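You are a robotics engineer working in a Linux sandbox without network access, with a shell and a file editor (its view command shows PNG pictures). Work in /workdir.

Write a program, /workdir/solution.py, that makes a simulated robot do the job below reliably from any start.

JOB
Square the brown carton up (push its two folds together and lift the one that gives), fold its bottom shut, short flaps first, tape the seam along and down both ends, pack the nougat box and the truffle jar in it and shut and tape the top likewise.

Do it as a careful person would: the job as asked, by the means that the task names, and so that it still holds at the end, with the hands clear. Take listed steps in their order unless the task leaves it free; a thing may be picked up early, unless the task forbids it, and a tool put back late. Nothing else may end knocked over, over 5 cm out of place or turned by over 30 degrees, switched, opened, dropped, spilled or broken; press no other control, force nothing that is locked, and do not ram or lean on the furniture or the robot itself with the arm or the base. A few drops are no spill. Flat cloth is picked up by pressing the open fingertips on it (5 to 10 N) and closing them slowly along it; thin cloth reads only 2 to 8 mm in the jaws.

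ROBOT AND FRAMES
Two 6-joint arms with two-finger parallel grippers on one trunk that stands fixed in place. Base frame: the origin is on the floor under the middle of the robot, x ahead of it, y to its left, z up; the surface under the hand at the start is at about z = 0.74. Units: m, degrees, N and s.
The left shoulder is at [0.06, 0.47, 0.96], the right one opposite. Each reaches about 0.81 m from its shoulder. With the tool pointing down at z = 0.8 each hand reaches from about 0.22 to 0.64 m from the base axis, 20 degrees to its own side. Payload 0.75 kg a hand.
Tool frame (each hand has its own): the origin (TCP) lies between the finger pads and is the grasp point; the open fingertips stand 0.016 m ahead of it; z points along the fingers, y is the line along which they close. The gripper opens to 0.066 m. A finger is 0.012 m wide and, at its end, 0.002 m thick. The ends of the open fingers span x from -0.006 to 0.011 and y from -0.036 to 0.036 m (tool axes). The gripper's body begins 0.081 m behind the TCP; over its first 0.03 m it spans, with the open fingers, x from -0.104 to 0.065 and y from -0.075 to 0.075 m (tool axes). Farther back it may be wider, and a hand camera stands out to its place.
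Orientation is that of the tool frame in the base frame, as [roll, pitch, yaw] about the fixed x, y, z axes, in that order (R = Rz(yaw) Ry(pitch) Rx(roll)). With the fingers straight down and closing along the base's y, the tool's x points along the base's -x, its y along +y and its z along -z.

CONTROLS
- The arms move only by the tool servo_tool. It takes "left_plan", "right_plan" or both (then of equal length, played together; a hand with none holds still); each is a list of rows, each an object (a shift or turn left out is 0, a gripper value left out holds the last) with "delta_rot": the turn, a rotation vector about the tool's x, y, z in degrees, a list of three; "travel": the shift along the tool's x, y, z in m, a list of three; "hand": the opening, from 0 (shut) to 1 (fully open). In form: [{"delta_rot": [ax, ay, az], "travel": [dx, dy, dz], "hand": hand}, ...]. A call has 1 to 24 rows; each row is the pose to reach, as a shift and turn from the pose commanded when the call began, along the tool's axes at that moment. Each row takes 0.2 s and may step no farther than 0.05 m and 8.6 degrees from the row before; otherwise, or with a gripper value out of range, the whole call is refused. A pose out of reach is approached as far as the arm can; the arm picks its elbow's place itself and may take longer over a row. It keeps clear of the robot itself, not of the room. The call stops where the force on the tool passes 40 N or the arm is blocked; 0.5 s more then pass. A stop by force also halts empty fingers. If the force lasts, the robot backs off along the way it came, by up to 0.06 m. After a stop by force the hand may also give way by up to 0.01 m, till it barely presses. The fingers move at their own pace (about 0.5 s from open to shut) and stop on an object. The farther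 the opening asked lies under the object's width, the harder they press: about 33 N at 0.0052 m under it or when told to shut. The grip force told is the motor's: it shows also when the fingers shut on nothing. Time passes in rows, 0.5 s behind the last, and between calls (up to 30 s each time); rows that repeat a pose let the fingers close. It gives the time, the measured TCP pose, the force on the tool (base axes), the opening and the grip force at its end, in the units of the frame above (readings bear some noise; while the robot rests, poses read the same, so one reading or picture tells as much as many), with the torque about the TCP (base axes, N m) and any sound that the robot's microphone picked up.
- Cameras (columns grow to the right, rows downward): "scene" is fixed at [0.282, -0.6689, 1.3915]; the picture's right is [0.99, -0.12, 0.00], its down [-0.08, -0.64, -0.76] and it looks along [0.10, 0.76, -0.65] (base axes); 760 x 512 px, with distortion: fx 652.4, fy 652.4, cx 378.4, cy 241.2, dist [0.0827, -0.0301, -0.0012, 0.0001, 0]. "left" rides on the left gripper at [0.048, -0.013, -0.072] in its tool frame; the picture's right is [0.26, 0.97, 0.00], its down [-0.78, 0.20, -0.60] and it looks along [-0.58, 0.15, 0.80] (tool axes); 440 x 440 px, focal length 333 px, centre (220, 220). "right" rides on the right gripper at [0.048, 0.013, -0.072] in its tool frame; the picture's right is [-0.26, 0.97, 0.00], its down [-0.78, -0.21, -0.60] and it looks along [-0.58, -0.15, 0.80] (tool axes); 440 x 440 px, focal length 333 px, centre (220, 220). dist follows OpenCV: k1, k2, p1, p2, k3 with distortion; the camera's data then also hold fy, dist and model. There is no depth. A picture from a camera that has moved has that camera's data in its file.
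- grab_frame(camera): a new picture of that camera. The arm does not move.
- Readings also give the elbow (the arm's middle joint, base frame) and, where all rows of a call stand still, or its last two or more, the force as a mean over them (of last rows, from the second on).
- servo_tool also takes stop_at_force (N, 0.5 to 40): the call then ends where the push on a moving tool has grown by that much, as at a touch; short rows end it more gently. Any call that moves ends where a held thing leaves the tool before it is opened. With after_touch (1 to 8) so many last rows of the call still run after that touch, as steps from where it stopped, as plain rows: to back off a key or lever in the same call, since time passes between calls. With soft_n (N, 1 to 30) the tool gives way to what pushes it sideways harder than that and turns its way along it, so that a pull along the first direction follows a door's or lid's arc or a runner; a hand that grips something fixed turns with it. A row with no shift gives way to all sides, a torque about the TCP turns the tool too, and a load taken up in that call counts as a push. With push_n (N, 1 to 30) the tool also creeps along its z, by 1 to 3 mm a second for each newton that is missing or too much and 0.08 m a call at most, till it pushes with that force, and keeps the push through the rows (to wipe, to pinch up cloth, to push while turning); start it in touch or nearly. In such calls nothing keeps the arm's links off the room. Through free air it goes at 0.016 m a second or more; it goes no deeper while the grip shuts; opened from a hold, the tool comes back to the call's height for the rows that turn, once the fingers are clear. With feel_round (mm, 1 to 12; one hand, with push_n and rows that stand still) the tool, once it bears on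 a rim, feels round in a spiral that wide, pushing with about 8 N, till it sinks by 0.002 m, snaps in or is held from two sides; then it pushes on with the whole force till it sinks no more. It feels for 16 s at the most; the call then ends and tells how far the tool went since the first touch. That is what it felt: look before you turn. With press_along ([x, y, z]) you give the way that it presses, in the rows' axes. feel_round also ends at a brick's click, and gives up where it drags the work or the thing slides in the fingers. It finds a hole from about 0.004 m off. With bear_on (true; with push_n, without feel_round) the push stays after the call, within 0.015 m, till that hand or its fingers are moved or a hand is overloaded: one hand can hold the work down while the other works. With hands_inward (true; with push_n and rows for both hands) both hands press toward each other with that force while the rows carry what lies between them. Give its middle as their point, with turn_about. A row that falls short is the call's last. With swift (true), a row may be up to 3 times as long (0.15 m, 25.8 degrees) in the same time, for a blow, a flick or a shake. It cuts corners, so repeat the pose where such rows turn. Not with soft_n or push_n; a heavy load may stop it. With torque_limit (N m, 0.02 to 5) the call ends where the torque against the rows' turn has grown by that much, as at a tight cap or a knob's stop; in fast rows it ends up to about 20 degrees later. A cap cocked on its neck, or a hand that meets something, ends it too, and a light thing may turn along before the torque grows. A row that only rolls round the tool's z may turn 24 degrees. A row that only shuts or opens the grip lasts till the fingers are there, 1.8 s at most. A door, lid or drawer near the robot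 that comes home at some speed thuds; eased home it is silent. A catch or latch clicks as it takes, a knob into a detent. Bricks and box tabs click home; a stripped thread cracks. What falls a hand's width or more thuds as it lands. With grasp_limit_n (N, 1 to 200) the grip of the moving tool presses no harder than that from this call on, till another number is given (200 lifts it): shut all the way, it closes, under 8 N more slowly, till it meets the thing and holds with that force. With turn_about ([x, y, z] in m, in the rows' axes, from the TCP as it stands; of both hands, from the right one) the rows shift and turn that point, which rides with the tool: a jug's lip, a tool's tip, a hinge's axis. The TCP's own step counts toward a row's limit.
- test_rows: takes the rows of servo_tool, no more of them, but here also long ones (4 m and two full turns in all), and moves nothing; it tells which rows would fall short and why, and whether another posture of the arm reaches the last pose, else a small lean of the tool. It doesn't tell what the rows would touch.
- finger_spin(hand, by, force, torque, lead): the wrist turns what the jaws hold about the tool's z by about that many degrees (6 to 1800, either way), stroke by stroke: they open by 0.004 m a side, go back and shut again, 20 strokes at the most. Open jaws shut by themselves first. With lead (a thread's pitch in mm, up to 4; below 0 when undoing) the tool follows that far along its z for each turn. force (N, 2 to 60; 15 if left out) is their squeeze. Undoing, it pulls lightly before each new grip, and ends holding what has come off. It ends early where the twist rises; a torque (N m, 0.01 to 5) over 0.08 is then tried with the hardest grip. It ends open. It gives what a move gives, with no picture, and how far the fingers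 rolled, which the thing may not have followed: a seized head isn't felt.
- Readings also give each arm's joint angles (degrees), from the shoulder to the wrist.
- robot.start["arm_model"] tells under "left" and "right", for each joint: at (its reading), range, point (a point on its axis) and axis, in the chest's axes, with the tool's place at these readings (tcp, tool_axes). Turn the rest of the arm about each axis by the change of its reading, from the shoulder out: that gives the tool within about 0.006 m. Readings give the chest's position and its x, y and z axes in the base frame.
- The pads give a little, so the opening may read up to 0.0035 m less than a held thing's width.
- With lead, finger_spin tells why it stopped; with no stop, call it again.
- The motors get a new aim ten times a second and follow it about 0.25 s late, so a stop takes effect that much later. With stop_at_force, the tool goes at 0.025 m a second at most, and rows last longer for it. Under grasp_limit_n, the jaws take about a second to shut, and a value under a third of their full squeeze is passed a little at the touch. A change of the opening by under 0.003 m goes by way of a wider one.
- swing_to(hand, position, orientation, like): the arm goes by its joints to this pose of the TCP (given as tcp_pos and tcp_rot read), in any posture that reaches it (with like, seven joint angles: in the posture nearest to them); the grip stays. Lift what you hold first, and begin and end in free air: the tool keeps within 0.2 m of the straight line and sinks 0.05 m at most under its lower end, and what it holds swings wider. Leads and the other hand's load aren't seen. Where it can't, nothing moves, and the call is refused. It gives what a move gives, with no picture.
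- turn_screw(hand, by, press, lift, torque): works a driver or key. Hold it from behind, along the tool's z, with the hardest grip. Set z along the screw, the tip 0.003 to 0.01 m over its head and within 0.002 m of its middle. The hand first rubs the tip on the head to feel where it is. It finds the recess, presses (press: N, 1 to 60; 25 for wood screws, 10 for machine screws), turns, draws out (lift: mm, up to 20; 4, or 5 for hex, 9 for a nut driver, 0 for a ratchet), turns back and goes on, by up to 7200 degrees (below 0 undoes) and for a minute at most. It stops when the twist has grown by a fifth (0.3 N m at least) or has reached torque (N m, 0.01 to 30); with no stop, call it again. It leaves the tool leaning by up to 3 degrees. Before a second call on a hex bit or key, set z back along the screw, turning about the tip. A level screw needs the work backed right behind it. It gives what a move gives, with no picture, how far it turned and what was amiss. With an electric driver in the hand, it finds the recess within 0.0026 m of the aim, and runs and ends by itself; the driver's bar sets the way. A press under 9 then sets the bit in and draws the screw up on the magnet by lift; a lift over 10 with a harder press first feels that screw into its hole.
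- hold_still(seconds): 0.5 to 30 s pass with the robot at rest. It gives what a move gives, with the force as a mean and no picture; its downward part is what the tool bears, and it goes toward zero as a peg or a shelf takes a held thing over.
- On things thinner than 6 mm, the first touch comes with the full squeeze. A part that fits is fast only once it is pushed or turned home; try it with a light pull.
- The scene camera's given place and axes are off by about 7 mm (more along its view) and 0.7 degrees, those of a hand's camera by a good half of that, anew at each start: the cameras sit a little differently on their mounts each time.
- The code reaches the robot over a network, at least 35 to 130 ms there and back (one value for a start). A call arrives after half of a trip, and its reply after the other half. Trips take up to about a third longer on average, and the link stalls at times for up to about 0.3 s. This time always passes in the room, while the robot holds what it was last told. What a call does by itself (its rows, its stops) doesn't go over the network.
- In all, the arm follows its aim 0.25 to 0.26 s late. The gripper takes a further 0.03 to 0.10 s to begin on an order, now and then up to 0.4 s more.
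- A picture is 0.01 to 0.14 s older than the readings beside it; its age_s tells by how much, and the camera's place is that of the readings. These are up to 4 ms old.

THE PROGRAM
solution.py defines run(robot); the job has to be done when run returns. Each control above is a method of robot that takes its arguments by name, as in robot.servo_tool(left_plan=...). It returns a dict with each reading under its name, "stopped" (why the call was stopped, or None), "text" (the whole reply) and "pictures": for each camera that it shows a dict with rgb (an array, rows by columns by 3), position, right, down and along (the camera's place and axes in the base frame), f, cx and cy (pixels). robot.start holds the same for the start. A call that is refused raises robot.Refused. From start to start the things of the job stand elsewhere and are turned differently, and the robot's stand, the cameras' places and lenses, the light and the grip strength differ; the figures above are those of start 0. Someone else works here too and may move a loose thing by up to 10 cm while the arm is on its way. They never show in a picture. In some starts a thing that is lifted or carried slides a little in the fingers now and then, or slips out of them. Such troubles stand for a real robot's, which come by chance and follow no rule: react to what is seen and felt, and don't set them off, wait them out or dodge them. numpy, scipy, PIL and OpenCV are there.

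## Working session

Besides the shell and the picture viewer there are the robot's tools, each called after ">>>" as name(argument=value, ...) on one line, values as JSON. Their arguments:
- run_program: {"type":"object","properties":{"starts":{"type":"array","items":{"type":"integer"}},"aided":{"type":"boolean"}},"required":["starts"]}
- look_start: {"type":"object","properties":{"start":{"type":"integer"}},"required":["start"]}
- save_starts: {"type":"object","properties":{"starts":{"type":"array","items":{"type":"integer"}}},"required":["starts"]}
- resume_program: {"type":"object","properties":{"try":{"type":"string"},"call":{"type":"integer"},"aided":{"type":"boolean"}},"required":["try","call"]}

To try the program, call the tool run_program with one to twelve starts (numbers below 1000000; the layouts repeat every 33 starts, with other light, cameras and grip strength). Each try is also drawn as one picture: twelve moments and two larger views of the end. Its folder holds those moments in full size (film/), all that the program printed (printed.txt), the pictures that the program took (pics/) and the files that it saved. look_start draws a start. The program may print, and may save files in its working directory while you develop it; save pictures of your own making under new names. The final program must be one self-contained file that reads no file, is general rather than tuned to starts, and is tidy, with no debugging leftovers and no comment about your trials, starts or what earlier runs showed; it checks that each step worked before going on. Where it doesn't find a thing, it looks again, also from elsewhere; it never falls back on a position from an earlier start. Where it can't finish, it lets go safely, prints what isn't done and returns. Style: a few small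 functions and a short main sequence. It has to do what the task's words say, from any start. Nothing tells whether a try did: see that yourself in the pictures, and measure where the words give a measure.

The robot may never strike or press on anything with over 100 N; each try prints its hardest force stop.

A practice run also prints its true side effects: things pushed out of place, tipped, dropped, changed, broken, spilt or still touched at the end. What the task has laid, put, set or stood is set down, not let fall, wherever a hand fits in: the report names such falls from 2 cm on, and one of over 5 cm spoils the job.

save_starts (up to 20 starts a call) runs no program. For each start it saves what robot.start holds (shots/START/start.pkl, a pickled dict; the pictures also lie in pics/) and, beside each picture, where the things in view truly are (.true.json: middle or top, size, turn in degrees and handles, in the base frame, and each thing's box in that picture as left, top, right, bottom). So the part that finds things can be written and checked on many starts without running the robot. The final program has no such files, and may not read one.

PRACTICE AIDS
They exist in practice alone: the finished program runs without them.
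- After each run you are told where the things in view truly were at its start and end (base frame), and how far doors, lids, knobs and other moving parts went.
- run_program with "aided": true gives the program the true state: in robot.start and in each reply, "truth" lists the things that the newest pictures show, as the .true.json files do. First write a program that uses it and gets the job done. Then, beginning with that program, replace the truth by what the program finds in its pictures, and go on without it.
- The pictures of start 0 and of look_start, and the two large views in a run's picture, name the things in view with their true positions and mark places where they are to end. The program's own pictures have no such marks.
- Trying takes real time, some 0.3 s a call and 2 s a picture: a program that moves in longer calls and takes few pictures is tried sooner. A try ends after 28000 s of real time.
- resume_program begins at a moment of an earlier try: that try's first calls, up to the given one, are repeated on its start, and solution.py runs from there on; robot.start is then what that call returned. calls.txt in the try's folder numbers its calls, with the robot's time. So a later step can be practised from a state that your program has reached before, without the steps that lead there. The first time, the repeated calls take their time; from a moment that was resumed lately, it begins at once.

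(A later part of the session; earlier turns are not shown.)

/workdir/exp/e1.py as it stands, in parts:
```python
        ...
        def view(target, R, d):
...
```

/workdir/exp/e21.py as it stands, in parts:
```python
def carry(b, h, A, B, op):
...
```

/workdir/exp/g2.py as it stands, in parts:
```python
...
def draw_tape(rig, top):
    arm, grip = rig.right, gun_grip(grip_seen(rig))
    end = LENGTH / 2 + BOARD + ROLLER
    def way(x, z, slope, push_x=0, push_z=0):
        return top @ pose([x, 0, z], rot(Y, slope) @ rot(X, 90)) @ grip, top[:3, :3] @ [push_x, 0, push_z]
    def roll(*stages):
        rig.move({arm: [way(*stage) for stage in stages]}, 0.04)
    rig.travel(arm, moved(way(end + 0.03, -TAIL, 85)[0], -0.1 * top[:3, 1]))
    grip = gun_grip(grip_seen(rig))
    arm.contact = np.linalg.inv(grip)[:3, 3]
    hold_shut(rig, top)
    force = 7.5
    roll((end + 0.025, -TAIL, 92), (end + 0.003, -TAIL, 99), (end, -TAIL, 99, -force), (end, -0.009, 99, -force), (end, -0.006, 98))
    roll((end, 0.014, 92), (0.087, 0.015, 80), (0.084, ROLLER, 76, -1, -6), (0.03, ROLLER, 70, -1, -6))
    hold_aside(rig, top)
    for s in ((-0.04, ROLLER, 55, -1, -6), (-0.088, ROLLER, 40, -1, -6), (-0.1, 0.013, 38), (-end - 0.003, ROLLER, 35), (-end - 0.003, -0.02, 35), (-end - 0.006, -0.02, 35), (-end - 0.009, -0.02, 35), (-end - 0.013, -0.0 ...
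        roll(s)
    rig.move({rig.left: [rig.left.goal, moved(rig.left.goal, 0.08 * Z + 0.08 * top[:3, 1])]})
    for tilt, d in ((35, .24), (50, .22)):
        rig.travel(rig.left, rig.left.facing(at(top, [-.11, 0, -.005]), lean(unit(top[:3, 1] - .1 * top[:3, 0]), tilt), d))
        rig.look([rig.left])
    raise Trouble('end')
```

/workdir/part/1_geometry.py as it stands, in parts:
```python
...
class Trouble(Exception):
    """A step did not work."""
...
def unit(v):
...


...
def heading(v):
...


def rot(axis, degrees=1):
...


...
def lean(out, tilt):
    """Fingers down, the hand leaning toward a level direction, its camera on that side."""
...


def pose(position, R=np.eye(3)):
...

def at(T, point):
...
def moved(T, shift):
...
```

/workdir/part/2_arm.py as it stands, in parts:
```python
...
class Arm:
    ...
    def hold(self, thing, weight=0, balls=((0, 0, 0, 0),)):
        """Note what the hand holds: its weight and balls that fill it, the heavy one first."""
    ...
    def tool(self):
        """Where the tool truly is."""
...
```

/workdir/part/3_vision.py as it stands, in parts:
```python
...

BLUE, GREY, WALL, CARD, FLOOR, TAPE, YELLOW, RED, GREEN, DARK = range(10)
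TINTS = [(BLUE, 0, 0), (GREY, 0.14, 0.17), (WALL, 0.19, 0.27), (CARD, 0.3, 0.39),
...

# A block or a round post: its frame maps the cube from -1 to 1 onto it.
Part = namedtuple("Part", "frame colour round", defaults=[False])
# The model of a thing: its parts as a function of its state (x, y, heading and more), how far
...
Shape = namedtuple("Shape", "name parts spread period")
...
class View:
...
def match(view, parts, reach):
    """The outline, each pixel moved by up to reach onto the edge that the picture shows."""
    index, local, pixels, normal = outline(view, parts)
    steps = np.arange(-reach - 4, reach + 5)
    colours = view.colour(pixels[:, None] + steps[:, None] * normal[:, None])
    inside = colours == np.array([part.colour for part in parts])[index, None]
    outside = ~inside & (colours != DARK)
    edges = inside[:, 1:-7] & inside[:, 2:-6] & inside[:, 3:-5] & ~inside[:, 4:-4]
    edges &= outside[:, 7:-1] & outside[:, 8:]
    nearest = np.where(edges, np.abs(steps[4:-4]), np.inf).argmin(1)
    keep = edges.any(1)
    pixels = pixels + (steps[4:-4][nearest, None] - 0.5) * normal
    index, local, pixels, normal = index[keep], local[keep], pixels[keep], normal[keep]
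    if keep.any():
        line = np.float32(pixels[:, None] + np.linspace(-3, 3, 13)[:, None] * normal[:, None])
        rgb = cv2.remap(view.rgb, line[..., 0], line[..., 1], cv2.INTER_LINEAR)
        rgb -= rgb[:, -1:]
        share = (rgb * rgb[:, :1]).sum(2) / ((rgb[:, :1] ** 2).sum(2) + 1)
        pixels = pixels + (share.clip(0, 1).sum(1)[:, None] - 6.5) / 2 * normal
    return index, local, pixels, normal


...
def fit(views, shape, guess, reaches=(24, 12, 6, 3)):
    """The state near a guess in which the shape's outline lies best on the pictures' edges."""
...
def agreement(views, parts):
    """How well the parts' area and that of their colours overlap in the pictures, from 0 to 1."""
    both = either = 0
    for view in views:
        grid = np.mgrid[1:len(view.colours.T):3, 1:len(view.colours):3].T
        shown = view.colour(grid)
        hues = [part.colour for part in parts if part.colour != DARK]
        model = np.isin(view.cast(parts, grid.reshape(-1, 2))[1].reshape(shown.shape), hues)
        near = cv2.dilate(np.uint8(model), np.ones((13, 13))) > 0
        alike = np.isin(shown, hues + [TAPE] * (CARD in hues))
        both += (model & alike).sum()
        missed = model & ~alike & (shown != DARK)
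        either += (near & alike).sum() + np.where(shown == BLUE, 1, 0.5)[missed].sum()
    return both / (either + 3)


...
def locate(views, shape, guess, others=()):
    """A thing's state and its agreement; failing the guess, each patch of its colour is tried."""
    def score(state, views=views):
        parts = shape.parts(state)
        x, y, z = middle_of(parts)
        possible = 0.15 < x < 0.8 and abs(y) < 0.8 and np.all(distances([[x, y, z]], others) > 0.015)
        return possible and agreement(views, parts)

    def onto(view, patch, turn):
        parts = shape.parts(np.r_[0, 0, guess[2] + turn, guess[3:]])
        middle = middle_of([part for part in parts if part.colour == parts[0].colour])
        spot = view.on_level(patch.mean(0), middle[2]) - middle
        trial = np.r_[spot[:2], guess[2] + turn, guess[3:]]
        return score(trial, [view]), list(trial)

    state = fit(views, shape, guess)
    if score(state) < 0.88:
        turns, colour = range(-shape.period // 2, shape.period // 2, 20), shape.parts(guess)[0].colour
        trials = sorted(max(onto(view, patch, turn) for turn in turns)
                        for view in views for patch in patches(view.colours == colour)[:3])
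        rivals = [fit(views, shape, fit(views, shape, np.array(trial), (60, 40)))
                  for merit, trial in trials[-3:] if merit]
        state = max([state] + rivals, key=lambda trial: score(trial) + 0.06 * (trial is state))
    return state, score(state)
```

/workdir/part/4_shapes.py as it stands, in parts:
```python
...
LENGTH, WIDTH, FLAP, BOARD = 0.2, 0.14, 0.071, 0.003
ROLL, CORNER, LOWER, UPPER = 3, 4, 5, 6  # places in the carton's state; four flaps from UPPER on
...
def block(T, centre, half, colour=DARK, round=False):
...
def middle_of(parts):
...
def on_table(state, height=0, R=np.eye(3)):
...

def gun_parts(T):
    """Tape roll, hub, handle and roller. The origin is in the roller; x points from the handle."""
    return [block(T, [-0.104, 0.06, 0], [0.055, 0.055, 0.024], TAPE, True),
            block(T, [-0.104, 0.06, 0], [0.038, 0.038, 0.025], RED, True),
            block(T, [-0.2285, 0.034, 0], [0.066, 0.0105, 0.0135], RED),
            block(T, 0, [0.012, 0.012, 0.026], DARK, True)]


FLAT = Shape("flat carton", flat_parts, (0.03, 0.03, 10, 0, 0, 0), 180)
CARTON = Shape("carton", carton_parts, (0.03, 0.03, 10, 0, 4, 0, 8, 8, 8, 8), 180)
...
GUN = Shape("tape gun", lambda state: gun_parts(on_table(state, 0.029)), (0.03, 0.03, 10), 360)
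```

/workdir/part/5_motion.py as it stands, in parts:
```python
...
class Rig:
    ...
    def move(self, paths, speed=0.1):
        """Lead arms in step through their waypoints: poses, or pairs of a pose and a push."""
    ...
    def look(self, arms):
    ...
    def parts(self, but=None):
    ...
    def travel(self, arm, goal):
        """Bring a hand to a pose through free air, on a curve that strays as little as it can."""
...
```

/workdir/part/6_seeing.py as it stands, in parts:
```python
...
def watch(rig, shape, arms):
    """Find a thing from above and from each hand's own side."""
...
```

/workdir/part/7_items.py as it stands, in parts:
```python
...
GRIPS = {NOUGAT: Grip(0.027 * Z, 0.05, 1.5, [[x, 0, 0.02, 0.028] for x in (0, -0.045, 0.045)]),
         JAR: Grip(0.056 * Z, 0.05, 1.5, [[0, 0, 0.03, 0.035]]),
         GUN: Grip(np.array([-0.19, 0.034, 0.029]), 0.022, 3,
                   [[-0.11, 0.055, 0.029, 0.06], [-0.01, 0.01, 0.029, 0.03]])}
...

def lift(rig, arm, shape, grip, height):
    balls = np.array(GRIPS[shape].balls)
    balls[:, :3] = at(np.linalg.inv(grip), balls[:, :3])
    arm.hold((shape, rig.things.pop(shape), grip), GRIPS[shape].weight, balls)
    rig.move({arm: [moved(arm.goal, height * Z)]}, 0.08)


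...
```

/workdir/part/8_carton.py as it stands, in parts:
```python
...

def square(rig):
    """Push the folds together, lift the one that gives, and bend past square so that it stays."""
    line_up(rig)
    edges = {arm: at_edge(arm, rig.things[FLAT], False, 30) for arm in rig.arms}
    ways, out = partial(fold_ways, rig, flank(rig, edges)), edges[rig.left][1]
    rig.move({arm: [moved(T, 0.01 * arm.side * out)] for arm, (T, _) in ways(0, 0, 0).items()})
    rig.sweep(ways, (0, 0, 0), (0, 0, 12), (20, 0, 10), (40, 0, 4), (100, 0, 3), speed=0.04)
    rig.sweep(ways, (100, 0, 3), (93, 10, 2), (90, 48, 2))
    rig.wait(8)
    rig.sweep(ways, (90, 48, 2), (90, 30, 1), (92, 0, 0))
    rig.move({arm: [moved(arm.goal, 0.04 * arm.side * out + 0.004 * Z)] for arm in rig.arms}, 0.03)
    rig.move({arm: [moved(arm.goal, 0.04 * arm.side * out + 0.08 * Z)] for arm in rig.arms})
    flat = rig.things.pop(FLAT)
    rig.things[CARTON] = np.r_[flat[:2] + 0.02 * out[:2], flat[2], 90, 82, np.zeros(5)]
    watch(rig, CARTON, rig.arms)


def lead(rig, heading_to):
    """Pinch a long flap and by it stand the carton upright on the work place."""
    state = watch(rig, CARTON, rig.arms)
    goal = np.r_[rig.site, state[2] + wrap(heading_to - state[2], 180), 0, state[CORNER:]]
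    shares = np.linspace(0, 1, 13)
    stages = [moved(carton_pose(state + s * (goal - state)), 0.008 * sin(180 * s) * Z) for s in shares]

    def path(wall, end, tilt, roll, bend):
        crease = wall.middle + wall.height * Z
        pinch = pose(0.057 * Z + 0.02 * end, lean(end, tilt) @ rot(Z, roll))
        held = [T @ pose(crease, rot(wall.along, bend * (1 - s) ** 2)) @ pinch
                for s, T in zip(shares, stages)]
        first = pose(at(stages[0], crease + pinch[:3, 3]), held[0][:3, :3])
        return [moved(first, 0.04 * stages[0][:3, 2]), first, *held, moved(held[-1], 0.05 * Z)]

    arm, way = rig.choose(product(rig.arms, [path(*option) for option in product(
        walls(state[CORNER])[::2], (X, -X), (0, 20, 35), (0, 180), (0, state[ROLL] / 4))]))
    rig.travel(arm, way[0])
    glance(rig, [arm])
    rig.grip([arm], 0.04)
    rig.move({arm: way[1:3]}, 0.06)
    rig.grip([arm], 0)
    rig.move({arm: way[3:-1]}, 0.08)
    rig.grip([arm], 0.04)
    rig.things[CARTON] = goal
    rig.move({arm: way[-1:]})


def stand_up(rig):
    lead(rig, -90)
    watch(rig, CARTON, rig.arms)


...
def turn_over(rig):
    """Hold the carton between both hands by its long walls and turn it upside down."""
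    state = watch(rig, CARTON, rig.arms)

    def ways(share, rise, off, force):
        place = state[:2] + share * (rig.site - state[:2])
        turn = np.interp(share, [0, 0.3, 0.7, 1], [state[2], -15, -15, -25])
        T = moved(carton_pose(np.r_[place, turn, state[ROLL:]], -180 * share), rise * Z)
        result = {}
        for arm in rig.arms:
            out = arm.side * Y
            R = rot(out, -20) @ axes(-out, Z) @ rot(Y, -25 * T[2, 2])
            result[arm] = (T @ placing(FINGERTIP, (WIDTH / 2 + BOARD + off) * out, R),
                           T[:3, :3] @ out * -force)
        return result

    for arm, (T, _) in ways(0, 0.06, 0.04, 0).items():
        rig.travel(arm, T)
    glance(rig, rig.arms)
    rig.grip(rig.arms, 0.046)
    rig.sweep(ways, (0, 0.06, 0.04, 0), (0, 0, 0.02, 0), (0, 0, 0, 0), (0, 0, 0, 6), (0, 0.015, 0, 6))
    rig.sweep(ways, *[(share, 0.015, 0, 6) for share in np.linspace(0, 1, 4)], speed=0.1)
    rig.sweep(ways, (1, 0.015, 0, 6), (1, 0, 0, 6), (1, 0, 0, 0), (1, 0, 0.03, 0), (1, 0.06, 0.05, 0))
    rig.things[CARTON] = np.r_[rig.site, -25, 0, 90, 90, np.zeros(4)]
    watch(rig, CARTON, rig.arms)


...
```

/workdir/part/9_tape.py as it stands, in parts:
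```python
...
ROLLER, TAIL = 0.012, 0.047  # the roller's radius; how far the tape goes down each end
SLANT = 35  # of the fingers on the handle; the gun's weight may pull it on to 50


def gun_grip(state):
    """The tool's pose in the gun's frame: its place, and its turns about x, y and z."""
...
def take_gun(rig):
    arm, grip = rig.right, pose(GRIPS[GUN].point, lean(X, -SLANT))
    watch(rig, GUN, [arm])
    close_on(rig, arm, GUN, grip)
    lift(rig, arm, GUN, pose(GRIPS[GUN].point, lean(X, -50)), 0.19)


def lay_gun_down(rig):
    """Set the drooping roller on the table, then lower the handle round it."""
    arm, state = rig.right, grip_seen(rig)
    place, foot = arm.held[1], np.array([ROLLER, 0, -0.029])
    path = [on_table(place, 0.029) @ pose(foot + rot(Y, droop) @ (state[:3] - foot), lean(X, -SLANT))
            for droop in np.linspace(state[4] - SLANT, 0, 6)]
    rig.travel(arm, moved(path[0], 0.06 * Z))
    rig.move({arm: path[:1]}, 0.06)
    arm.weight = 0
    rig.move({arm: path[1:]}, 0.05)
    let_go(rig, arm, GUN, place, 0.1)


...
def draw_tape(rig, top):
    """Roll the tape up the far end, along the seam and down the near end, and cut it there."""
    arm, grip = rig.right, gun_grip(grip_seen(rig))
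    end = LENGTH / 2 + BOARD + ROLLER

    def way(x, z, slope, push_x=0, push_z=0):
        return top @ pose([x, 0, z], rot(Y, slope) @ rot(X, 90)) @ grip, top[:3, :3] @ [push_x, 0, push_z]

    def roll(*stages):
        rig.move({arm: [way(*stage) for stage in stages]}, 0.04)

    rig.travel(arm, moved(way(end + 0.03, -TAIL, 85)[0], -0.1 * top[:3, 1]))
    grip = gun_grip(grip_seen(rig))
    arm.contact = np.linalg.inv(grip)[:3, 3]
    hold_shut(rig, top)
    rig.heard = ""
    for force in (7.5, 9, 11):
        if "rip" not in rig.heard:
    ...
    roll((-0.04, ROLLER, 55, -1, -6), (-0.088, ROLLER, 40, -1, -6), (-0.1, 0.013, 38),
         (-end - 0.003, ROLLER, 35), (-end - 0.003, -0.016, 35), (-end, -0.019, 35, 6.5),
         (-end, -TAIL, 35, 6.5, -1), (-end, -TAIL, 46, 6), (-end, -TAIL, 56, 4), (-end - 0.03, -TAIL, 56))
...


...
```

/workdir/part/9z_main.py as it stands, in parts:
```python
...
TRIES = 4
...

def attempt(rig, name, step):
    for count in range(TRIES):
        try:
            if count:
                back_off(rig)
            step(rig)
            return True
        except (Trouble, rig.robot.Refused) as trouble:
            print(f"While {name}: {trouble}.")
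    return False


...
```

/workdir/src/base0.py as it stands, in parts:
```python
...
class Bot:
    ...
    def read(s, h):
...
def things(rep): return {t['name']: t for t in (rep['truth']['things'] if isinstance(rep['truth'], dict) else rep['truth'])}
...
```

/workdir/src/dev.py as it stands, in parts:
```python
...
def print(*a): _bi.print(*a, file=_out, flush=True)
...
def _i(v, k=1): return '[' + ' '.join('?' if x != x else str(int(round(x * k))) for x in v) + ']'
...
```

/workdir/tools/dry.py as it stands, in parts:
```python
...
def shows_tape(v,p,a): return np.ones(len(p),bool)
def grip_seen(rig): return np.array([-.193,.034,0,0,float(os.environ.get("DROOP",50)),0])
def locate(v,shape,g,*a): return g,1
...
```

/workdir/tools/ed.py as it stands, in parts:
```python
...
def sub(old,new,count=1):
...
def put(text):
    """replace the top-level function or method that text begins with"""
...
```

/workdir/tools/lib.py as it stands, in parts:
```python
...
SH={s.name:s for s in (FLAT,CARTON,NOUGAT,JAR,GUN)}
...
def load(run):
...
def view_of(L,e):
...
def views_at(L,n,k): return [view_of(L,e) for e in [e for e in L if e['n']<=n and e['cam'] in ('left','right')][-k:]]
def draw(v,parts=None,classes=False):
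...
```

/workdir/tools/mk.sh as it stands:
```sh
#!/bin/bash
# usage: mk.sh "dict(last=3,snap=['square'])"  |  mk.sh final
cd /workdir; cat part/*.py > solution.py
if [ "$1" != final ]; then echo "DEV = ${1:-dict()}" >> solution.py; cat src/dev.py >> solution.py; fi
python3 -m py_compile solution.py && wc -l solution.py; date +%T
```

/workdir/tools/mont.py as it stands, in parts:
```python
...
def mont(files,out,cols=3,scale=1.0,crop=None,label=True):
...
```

View /workdir/view/a.jpg

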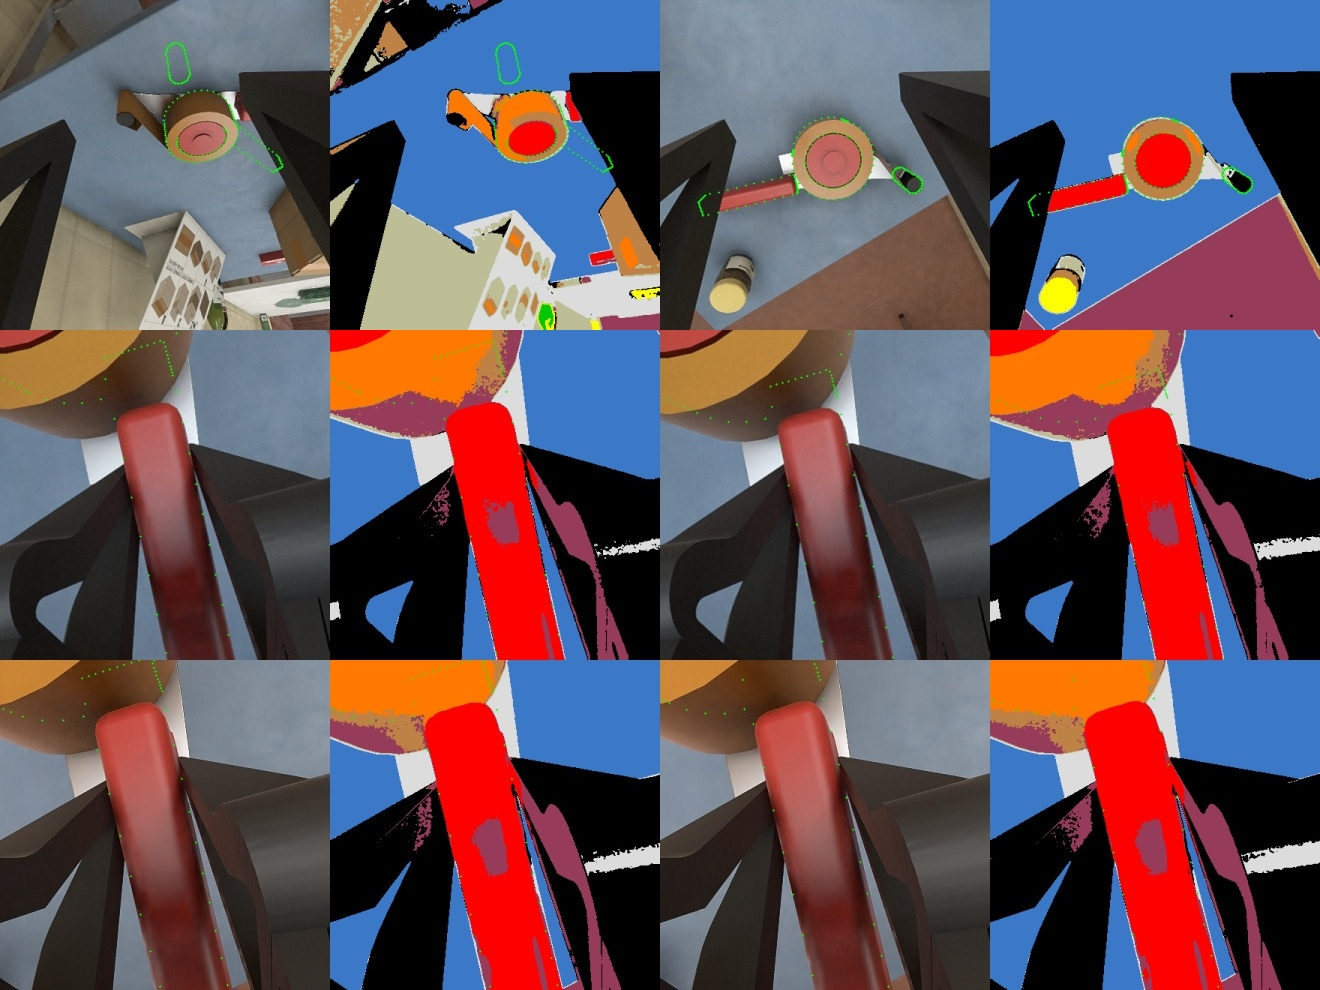

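```bash
cd /workdir && cat > /tmp/e.py <<'E'
exec(open('/workdir/tools/ed.py').read())
sub('''
# A block or a round post''','''ALIKE = np.eye(DARK + 1, dtype=bool)  # for each colour, the classes in which it may show
ALIKE[CARD, TAPE] = ALIKE[TAPE, CARD] = ALIKE[TAPE, FLOOR] = True

# A block or a round post''')
sub('inside = colours == np.array([part.colour for part in parts])[index, None]','inside = ALIKE[np.array([part.colour for part in parts])[index, None], colours]')
sub('alike = np.isin(shown, hues + [TAPE] * (CARD in hues))','alike = ALIKE[hues].any(0)[shown]')
put('''
def gun_parts(T):
    """Hub, roll, handle, roller and the tape to it. The origin is in the roller; x is forward."""
    return [block(T, [-0.104, 0.06, 0], [0.038, 0.038, 0.025], RED, True),
            block(T, [-0.104, 0.06, 0], [0.055, 0.055, 0.024], TAPE, True),
            block(T, [-0.2285, 0.034, 0], [0.066, 0.0105, 0.0135], RED),
            block(T, 0, [0.012, 0.012, 0.024], TAPE, True),
            block(T @ pose([-0.0335, 0.0415, 0], rot(Z, -63.5)), 0, [0.048, 0.0005, 0.024], TAPE)]
''')
sub('''        middle = middle_of([part for part in parts if part.colour == parts[0].colour])
''','''        middle = middle_of(parts[:1] if parts[0].round else parts)
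''')
sub('(-end - 0.003, ROLLER, 35), (-end - 0.003, -0.016, 35), (-end, -0.019, 35, 6.5)','(-end - 0.014, ROLLER, 35), (-end - 0.014, -0.02, 35), (-end, -0.02, 35, 6.5)')
E
python3 /tmp/e.py; cat > tools/refit.py <<'E'
# usage: refit.py name RUN... : re-run locate on logged pictures
exec(open('/workdir/tools/lib.py').read())
ims=[]
for r in sys.argv[2:]:
    L=load(r);o=r
    for e in L:
        for name,g,st,sc,k in e.get('fits',[])[:3]:
            if sys.argv[1] in name and k<5:
                V=views_at(L,e['n'],k);s,c=locate(V,SH[name],g);t=next((v for n,v in e['truth'].items() if name in n),None)
                err=np.linalg.norm((at(on_table(s),[-.1425,.0515,0] if 'gun' in name else 0*Z)-t['centre'])[:2])*1000 if t else -1
                o+=f" {sc*100:.0f}>{c*100:.0f}"+(f"(#{e['n']} err{err:.0f})" if err>14 or c<.82 else '')
                if err>14 or c<.82: ims+=[draw(V[0],SH[name].parts(s)),draw(V[0],SH[name].parts(s),True)]
    print(o)
if ims: mont(ims[:8],'/workdir/view/a.jpg',4,.75)
E
export OMP_NUM_THREADS=1; (python3 tools/gs.py 059_start{0,2,3,5,19,24} > /tmp/d1 & python3 tools/refit.py gun 059_start{0,2,3,5,19,24} 058_start0 > /tmp/d2; wait); cat /tmp/d1 /tmp/d2
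```

```text
059_start0 #350[-191 2 32] 0.96 #354[-191 3 35] 0.89 #383[-198 7 57] 0.87! #428[-190 3 32] 0.96 #432[-189 3 35] 0.89 #461[-193 6 49] 0.86!
059_start2 #371[-193 3 34] 0.95 #374[-196 4 51] 0.86! #403[-195 -3 61] 0.87! #638[-193 3 34] 0.95 #641[-182 5 38] 0.87 #671[-203 0 65] 0.87!
059_start3 #353[-190 -2 39] 0.98 #357[-180 1 43] 0.91 #386[-193 2 40] 0.87 #431[-189 -0 34] 0.97 #435[-190 2 36] 0.90 #464[-197 2 62] 0.90!
059_start5 #356[-192 2 34] 0.96 #360[-190 -2 52] 0.88 #389[-195 5 40] 0.83
059_start19 #353[-193 2 38] 0.97 #357[-193 4 41] 0.88 #386[-200 9 45] 0.83 #623[-192 3 39] 0.97 #627[-194 5 46] 0.89 #656[-202 10 54] 0.84!
059_start24 #387[-194 -2 51] 0.93 #391[-194 -1 52] 0.91 #420[-190 -4 63] 0.88 #655[-192 -2 52] 0.93 #659[-193 -1 52] 0.92 #688[-197 -4 65] 0.90
059_start0 87>94 92>98 87>93 86>93 95>98 87>94 95>98
059_start2 87>93 90>98 89>93 88>94 93>98 85>94 92>97 85>94 92>98 87>92
059_start3 87>95 93>98 90>93 90>93 93>98 90>93 93>97
059_start5 86>94 92>98 86>93 87>93 93>97 60>74(#425 err75) 82>96 44>99 45>78(#435 err71) 75>95 77>77(#443 err77) 73>90(#446 err81) 83>98
059_start19 86>95 92>99 87>94 87>94 94>98 87>94 93>98 86>95 90>96 86>95
059_start24 87>93 92>98 87>93 87>93 92>96 87>92 92>97 88>93 90>94 86>92
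058_start0 86>94 91>97 85>93 87>93 88>96 82>95 82>96
```

View /workdir/view/b.jpg

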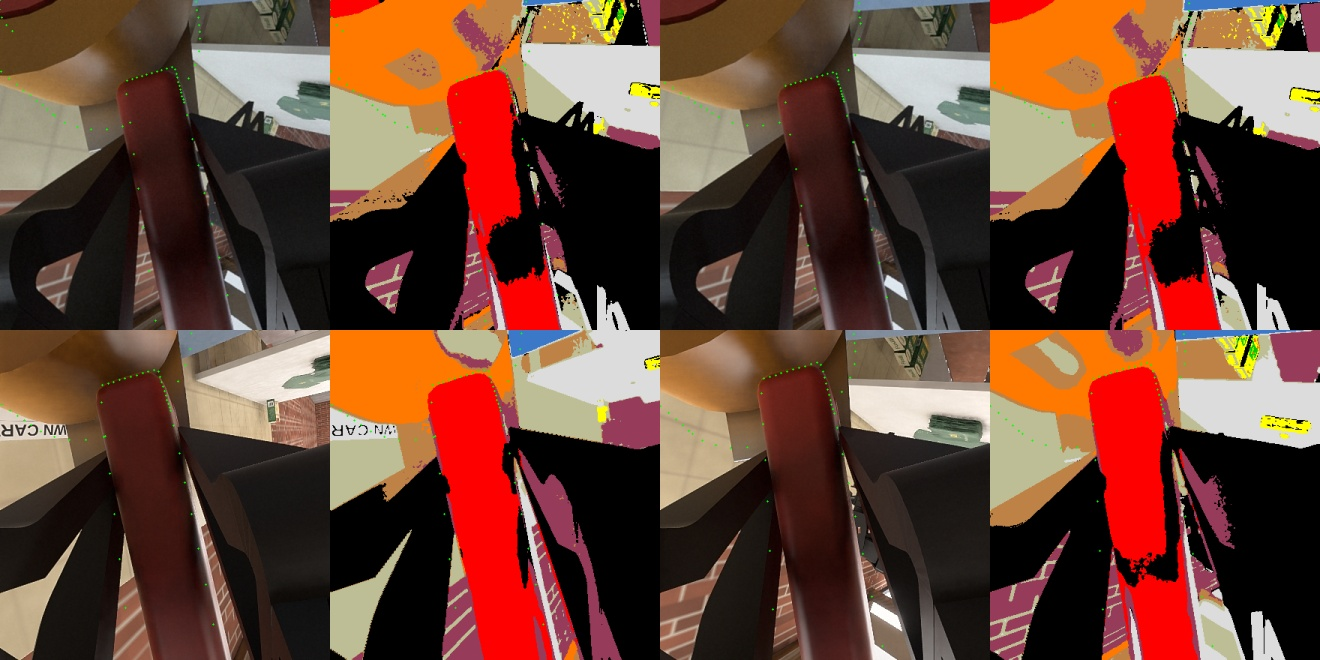

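```bash
cd /workdir && cat > /tmp/a.py <<'E'
exec(open('/workdir/tools/lib.py').read())
D=[]
for r in [f'059_start{i}' for i in (0,2,3,5,19,24)]+['058_start19','058_start24','057_start26']:
    L=load(r)
    for e in L:
        if e['kind']=='grab_frame' and any(s.startswith('grip_seen') for s in e['stack']):
            v=view_of(L,e);g=e['truth']['red tape gun'];T=v.tool
            h=np.array(g['handles'][0]);R=Rotation.align_vectors([unit(g['centre']-h),-T[:3,1]],[unit([.0935,.0175,0]),Y],weights=[np.inf,1])[0].as_matrix()
            G=pose(h+R@[.236,-.034,0],R);v.arm=None
            D.append((r,e['n'],v,G,heading((T[:3,:3].T@R[:,0])[::2])))
pickle.dump(D,open('/workdir/exp/held.pkl','wb'))
E
python3 /tmp/a.py; cat > /tmp/b.py <<'E'
exec(open('/workdir/tools/lib.py').read())
D=pickle.load(open('/workdir/exp/held.pkl','rb'))
def red(view):
    def parts(state):
        P=gun_parts(view.tool @ np.linalg.inv(gun_grip(state)))
        return [p for p in P if p.colour==RED]
    held = Shape("held gun", parts,(0.02, 0.001, 0.002, 1, 10, 1), 0)
    guesses = [np.array([along, 0.034, 0, 0, droop, 0]) for along, droop in product(np.arange(-0.23, -0.17, 0.01), range(35, 56, 5))]
    s = fit([view], held, max(guesses, key=lambda guess: agreement([view], held.parts(guess))))
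    return s,agreement([view],held.parts(s))
last=None
for r,n,v,G,b in D:
    s,a=red(v);E=np.linalg.inv(G)@v.tool@np.linalg.inv(gun_grip(s))
    print(('\n'+r if r!=last else ''),f"[{s[0]*1000:.0f} {s[2]*1000:.0f} {s[4]:.0f}/{b:.0f}] {a:.2f} e{_i(E[:3,3],1000)}",end=';');last=r
E
OMP_NUM_THREADS=1 python3 /tmp/b.py
```

```text
059_start0 [-216 -1 34/35] 0.77 e[32 8 3]; [-224 1 35/35] 0.81 e[32 -2 -10]; [-228 1 35/34] 0.78 e[37 -3 -8]; [-226 -1 35/35] 0.78 e[43 10 -2]; [-225 2 35/35] 0.80 e[36 2 -12]; [-226 1 34/34] 0.76 e[36 -2 -5];
059_start2 [-224 1 37/35] 0.83 e[40 6 -7]; [-232 1 30/36] 0.85 e[40 6 20]; [-230 1 45/34] 0.83 e[33 18 -39]; [-219 1 33/36] 0.84 e[35 7 7]; [-250 1 34/36] 0.81 e[57 3 8]; [-232 -1 44/35] 0.83 e[36 17 -31];
059_start3 [-233 -2 40/41] 0.83 e[39 -2 5]; [-230 0 42/42] 0.88 e[39 5 -1]; [-227 -1 42/40] 0.83 e[35 6 -12]; [-230 -0 36/37] 0.83 e[37 -3 4]; [-236 2 38/37] 0.87 e[46 4 -3]; [-230 -1 38/35] 0.82 e[40 9 -13];
059_start5 [-217 2 34/35] 0.86 e[26 5 4]; [-248 1 36/36] 0.84 e[55 1 -10]; [-257 2 36/35] 0.81 e[63 -2 -9];
059_start19 [-228 -0 38/41] 0.76 e[36 -7 9]; [-237 2 42/41] 0.80 e[45 7 -3]; [-223 2 39/41] 0.70 e[31 17 8]; [-232 1 39/40] 0.76 e[41 -5 4]; [-236 1 40/41] 0.79 e[44 6 6]; [-228 1 38/40] 0.69 e[37 18 8];
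059_start24 [-239 -1 52/53] 0.80 e[40 -2 -1]; [-232 1 53/53] 0.86 e[38 -1 3]; [-231 1 50/54] 0.75 e[33 17 13]; [-229 -1 53/54] 0.79 e[32 -3 3]; [-233 1 54/54] 0.86 e[40 0 -2]; [-231 1 51/54] 0.72 e[34 17 11];
058_start19 [-229 -0 37/33] 0.81 e[36 -4 -14]; [-247 2 36/34] 0.80 e[53 7 -5]; [-232 1 35/34] 0.76 e[38 20 -5];
058_start24 [-227 -2 51/53] 0.88 e[28 -2 1]; [-227 -1 52/53] 0.87 e[30 -1 3]; [-232 -0 38/53] 0.74 e[25 15 59];
057_start26 [-231 0 42/54] 0.73 e[22 19 44];
```

```bash
cd /workdir && sed -i 's/return \[p for p in P if p.colour==RED\]/return [P[0],P[1]._replace(colour=DARK),P[2]]/' /tmp/b.py; OMP_NUM_THREADS=1 python3 /tmp/b.py
```

```text
059_start0 [-191 1 35/35] 0.92 e[6 9 1]; [-190 1 32/35] 0.95 e[-2 0 2]; [-191 2 33/34] 0.92 e[1 -1 -4]; [-189 1 35/35] 0.92 e[7 10 -1]; [-189 2 33/35] 0.95 e[0 3 -5]; [-189 2 34/34] 0.92 e[0 -2 -5];
059_start2 [-192 3 32/35] 0.92 e[8 6 8]; [-193 3 39/36] 0.94 e[1 10 -15]; [-194 1 44/34] 0.90 e[-3 15 -31]; [-193 3 35/36] 0.92 e[8 9 -1]; [-193 3 38/36] 0.94 e[1 8 -10]; [-194 -0 44/35] 0.90 e[-2 15 -28];
059_start3 [-191 -2 40/41] 0.92 e[-3 -2 3]; [-192 1 42/42] 0.97 e[1 4 0]; [-192 -1 43/40] 0.95 e[0 6 -12]; [-189 -1 36/37] 0.93 e[-4 -3 4]; [-190 2 37/37] 0.97 e[0 3 -1]; [-190 0 36/35] 0.94 e[0 6 -3];
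059_start5 [-192 3 33/35] 0.92 e[1 5 8]; [-193 3 39/36] 0.96 e[0 2 -19]; [-192 2 36/35] 0.94 e[-1 -2 -9];
059_start19 [-193 2 39/41] 0.91 e[1 -7 3]; [-193 2 45/41] 0.93 e[0 9 -13]; [-195 1 39/41] 0.86 e[3 14 7]; [-192 3 38/40] 0.90 e[1 -4 5]; [-192 3 42/41] 0.93 e[0 9 -4]; [-193 0 44/40] 0.86 e[2 14 -11];
059_start24 [-194 -2 51/53] 0.88 e[-5 -2 3]; [-196 -0 52/53] 0.96 e[1 -4 6]; [-200 -1 55/54] 0.83 e[2 13 -6]; [-193 -2 53/54] 0.88 e[-5 -3 2]; [-194 0 54/54] 0.97 e[1 -2 2]; [-198 -0 57/54] 0.83 e[1 13 -9];
058_start19 [-194 2 35/33] 0.92 e[1 -3 -9]; [-195 3 36/34] 0.93 e[1 8 -7]; [-196 0 38/34] 0.87 e[3 16 -11];
058_start24 [-196 -3 49/53] 0.96 e[-5 -4 8]; [-198 -1 51/53] 0.96 e[2 -2 5]; [-199 -0 46/53] 0.78 e[-1 12 24];
057_start26 [-210 -0 54/54] 0.78 e[6 14 -3];
```

```bash
cd /workdir && cat > /tmp/e.py <<'E'
exec(open('/workdir/tools/ed.py').read())
sub('GREEN, DARK = range(10)','GREEN, DARK, GLOSSY = range(11)')
sub('''ALIKE = np.eye(DARK + 1, dtype=bool)  # for each colour, the classes in which it may show
ALIKE[CARD, TAPE] = ALIKE[TAPE, CARD] = ALIKE[TAPE, FLOOR] = True
''','''ALIKE = np.eye(11, dtype=bool)  # for each colour, the classes in which it may show
ALIKE[CARD, TAPE] = ALIKE[GLOSSY, [TAPE, CARD, FLOOR]] = True
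''')
put('''
def gun_parts(T, tape=GLOSSY):
    """Hub, roll, handle, roller and the tape to it. The origin is in the roller; x is forward."""
    return [block(T, [-0.104, 0.06, 0], [0.038, 0.038, 0.025], RED, True),
            block(T, [-0.104, 0.06, 0], [0.055, 0.055, 0.024], tape, True),
            block(T, [-0.2285, 0.034, 0], [0.066, 0.0105, 0.0135], RED),
            block(T, 0, [0.012, 0.012, 0.024], tape, True),
            block(T @ pose([-0.0335, 0.0415, 0], rot(Z, -63.5)), 0, [0.048, 0.0005, 0.024], tape)]
''')
put('''
def grip_seen(rig, expected=HANDLE, tape=GLOSSY):
    """How far the gun has slid and drooped in the right hand, by that hand's camera."""
    view, = rig.look([rig.right])
    held = Shape("held gun", lambda state: gun_parts(view.tool @ np.linalg.inv(gun_grip(state)), tape),
                 (0.01, 0.001, 0.003, 1, 4, 1), 0)
    changes = np.array([[-slide, 0, 0, 0, droop, 0] for slide, droop in product(range(6), range(6))])
    change = max(changes, key=lambda change: agreement([view], held.parts(expected + change * held.spread))
                 - 0.01 * np.linalg.norm(change))
    state = fit([view], held, expected + change * held.spread)
    if agreement([view], held.parts(state)) < 0.7:
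        raise Trouble("the tape gun does not sit in the hand")
    return state
''')
sub('''SLANT = 35  # of the fingers on the handle; the gun's weight may pull it on to 50
''','''SLANT = 35  # of the fingers on the handle; the gun's weight may pull it on to 53
HANDLE = np.array([-0.19, 0.034, 0, 0, SLANT, 0])
''')
sub('''    arm, state = rig.right, grip_seen(rig)
    place, foot = arm.held[1], np.array([ROLLER, 0, -0.029])
''','''    arm, place, foot = rig.right, rig.right.held[1], np.array([ROLLER, 0, -0.029])
    rig.travel(arm, on_table(place, 0.19) @ gun_grip(HANDLE))
    state = grip_seen(rig)
''')
sub('''    rig.travel(arm, moved(path[0], 0.06 * Z))
    rig.move({arm: path[:1]}, 0.06)
''','''    rig.move({arm: [moved(path[0], 0.04 * Z), path[0]]}, 0.06)
''')
sub('''    arm, grip = rig.right, gun_grip(grip_seen(rig))
    end = LENGTH / 2 + BOARD + ROLLER
''','''    arm, state = rig.right, grip_seen(rig)
    grip, end = gun_grip(state), LENGTH / 2 + BOARD + ROLLER
''')
sub('    grip = gun_grip(grip_seen(rig))\n','    grip = gun_grip(grip_seen(rig, state, TAPE))\n')
sub('if score(state) < 0.88:','if score(state) < 0.91:')
sub('0.06 * (trial is state)','0.03 * (trial is state)')
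E
python3 /tmp/e.py; sed -i 's/^def grip_seen(rig)/def grip_seen(rig,*a)/' tools/dry.py; cat > tools/held.py <<'E'
exec(open('/workdir/tools/lib.py').read())
D=pickle.load(open('/workdir/exp/held.pkl','rb'))
class R: right=None
last=None;k=0
for r,n,v,G,b in D:
    k=0 if r!=last else (k+1)%3;R.look=lambda a:[v]
    if k<2 and '057' not in r:
        s=grip_seen(R) if k==0 else grip_seen(R,s,TAPE);F=v.tool@np.linalg.inv(gun_grip(s));E=np.linalg.inv(G)@F;a=agreement([v],gun_parts(F,[GLOSSY,TAPE][k]))
        print(('\n'+r if r!=last else ''),f"[{s[0]*1000:.0f} {s[2]*1000:.0f} {s[4]:.0f}/{b:.0f}] {a:.2f} e{_i(E[:3,3],1000)}",end=';')
    last=r
E
OMP_NUM_THREADS=1 python3 tools/held.py
```

```text
059_start0 [-191 2 32/35] 0.96 e[6 8 8]; [-192 5 34/35] 0.91 e[0 -1 -8]; [-189 2 32/35] 0.96 e[7 8 7]; [-190 6 34/35] 0.92 e[1 1 -12];
059_start2 [-193 3 34/35] 0.95 e[9 7 2]; [-194 6 35/36] 0.92 e[2 6 -6]; [-193 3 34/36] 0.95 e[8 8 1]; [-194 7 35/36] 0.91 e[2 5 -3];
059_start3 [-190 -2 39/41] 0.98 e[-4 -3 9]; [-193 3 41/42] 0.93 e[2 2 1]; [-189 -0 34/37] 0.97 e[-4 -4 8]; [-191 4 36/37] 0.92 e[0 3 3];
059_start5 [-192 2 34/35] 0.96 e[1 6 4]; [-193 5 35/36] 0.92 e[0 -1 -9];
059_start19 [-193 2 38/41] 0.97 e[0 -6 7]; [-194 5 40/41] 0.91 e[1 5 -1]; [-192 3 38/40] 0.96 e[1 -4 4]; [-193 7 39/41] 0.91 e[1 4 2];
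059_start24 [-193 -2 49/53] 0.92 e[-5 -1 9]; [-195 -1 53/53] 0.92 e[1 -3 3]; [-193 -1 50/54] 0.91 e[-5 -2 9]; [-195 1 53/54] 0.93 e[1 -1 3];
058_start19 [-196 3 32/33] 0.92 e[3 -1 -1]; [-196 7 33/34] 0.90 e[2 5 0];
058_start24 [-192 -2 44/53] 0.88 e[-10 -4 22]; [-196 -2 51/53] 0.92 e[0 -2 9];
```

```bash
cd /workdir && cat > /tmp/e.py <<'E'
exec(open('/workdir/tools/ed.py').read())
put('''
def lift(rig, arm, shape, grip, height):
    carry(arm, shape, rig.things.pop(shape), grip)
    rig.move({arm: [moved(arm.goal, height * Z)]}, 0.08)
''')
sub('def lift(rig,','''def carry(arm, shape, origin, grip):
    balls = np.array(GRIPS[shape].balls)
    balls[:, :3] = at(np.linalg.inv(grip), balls[:, :3])
    arm.hold((shape, origin, grip), GRIPS[shape].weight, balls)


def lift(rig,''')
sub('lift(rig, arm, GUN, pose(GRIPS[GUN].point, lean(X, -50)), 0.19)','lift(rig, arm, GUN, grip, 0.19)')
sub('''        raise Trouble("the tape gun does not sit in the hand")
''','''        raise Trouble("the tape gun does not sit in the hand")
    carry(rig.right, GUN, rig.right.held[1], moved(gun_grip(state), 0.029 * Z))
''')
sub('''    flat = rig.things.pop(FLAT)
    rig.things[CARTON] = np.r_[flat[:2] + 0.02 * out[:2], flat[2], 90, 82, np.zeros(5)]
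    watch(rig, CARTON, rig.arms)
''','''    check_carton(rig, np.r_[rig.things[FLAT][:3] + 0.02 * out, 90, 88, np.zeros(5)])
''')
sub('def square(rig):','''def check_carton(rig, state):
    """See that the carton has come to this state; if not, go by what was known before."""
    known = dict(rig.things)
    rig.things.pop(FLAT, None)
    rig.things[CARTON] = state
    try:
        if abs(watch(rig, CARTON, rig.arms)[CORNER] - 90) > 15:
            raise Trouble("the carton is not square")
    except Trouble:
        rig.things = known
        raise


def square(rig):''')
sub('''    rig.grip([arm], 0)
    rig.move({arm: way[3:-1]}, 0.08)
    rig.grip([arm], 0.04)
    rig.things[CARTON] = goal
    rig.move({arm: way[-1:]})
''','''    rig.grip([arm], 0)
    rig.move({arm: way[3:-1]}, 0.08)
    rig.grip([arm], 0.04)
    rig.move({arm: way[-1:]})
    check_carton(rig, goal)
''')
sub('''    lead(rig, -90)
    watch(rig, CARTON, rig.arms)
''','''    lead(rig, -90)
''')
sub('''    rig.things[CARTON] = np.r_[rig.site, -25, 0, 90, 90, np.zeros(4)]
    watch(rig, CARTON, rig.arms)
''','''    check_carton(rig, np.r_[rig.site, -25, 0, 90, 90, np.zeros(4)])
''')
put('''
def attempt(rig, name, step):
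    for _ in range(TRIES):
        if works(rig, name, step):
            return True
        if not any(works(rig, "backing off", back_off) for _ in range(TRIES)):
            break
    return False
''')
sub('def attempt(rig','''def works(rig, name, step):
    try:
        step(rig)
    except (Trouble, rig.robot.Refused) as trouble:
        print(f"While {name}: {trouble}.")
        return False
    return True


def attempt(rig''')
E
python3 /tmp/e.py; export OMP_NUM_THREADS=1; (DROOP=35 LIM=4 python3 tools/dry.py 7  > /tmp/d1 2>&1 &  DROOP=52 LIM=4 python3 tools/dry.py 23 > /tmp/d2 2>&1; wait); cat /tmp/d1 /tmp/d2; tools/mk.sh "dict(tries=3)"
```

```text
7 [ 0.365 -0.02 ] t=1009 stand_up>lead>travel r PLATE 2 mm; fold_long_flaps>come_to r 4 q5; fold_long_flaps r 4 q5
23 [ 0.395 -0.02 ] t=1002 stand_up>lead>travel r PLATE 3 mm
1511 solution.py
18:19:41
```

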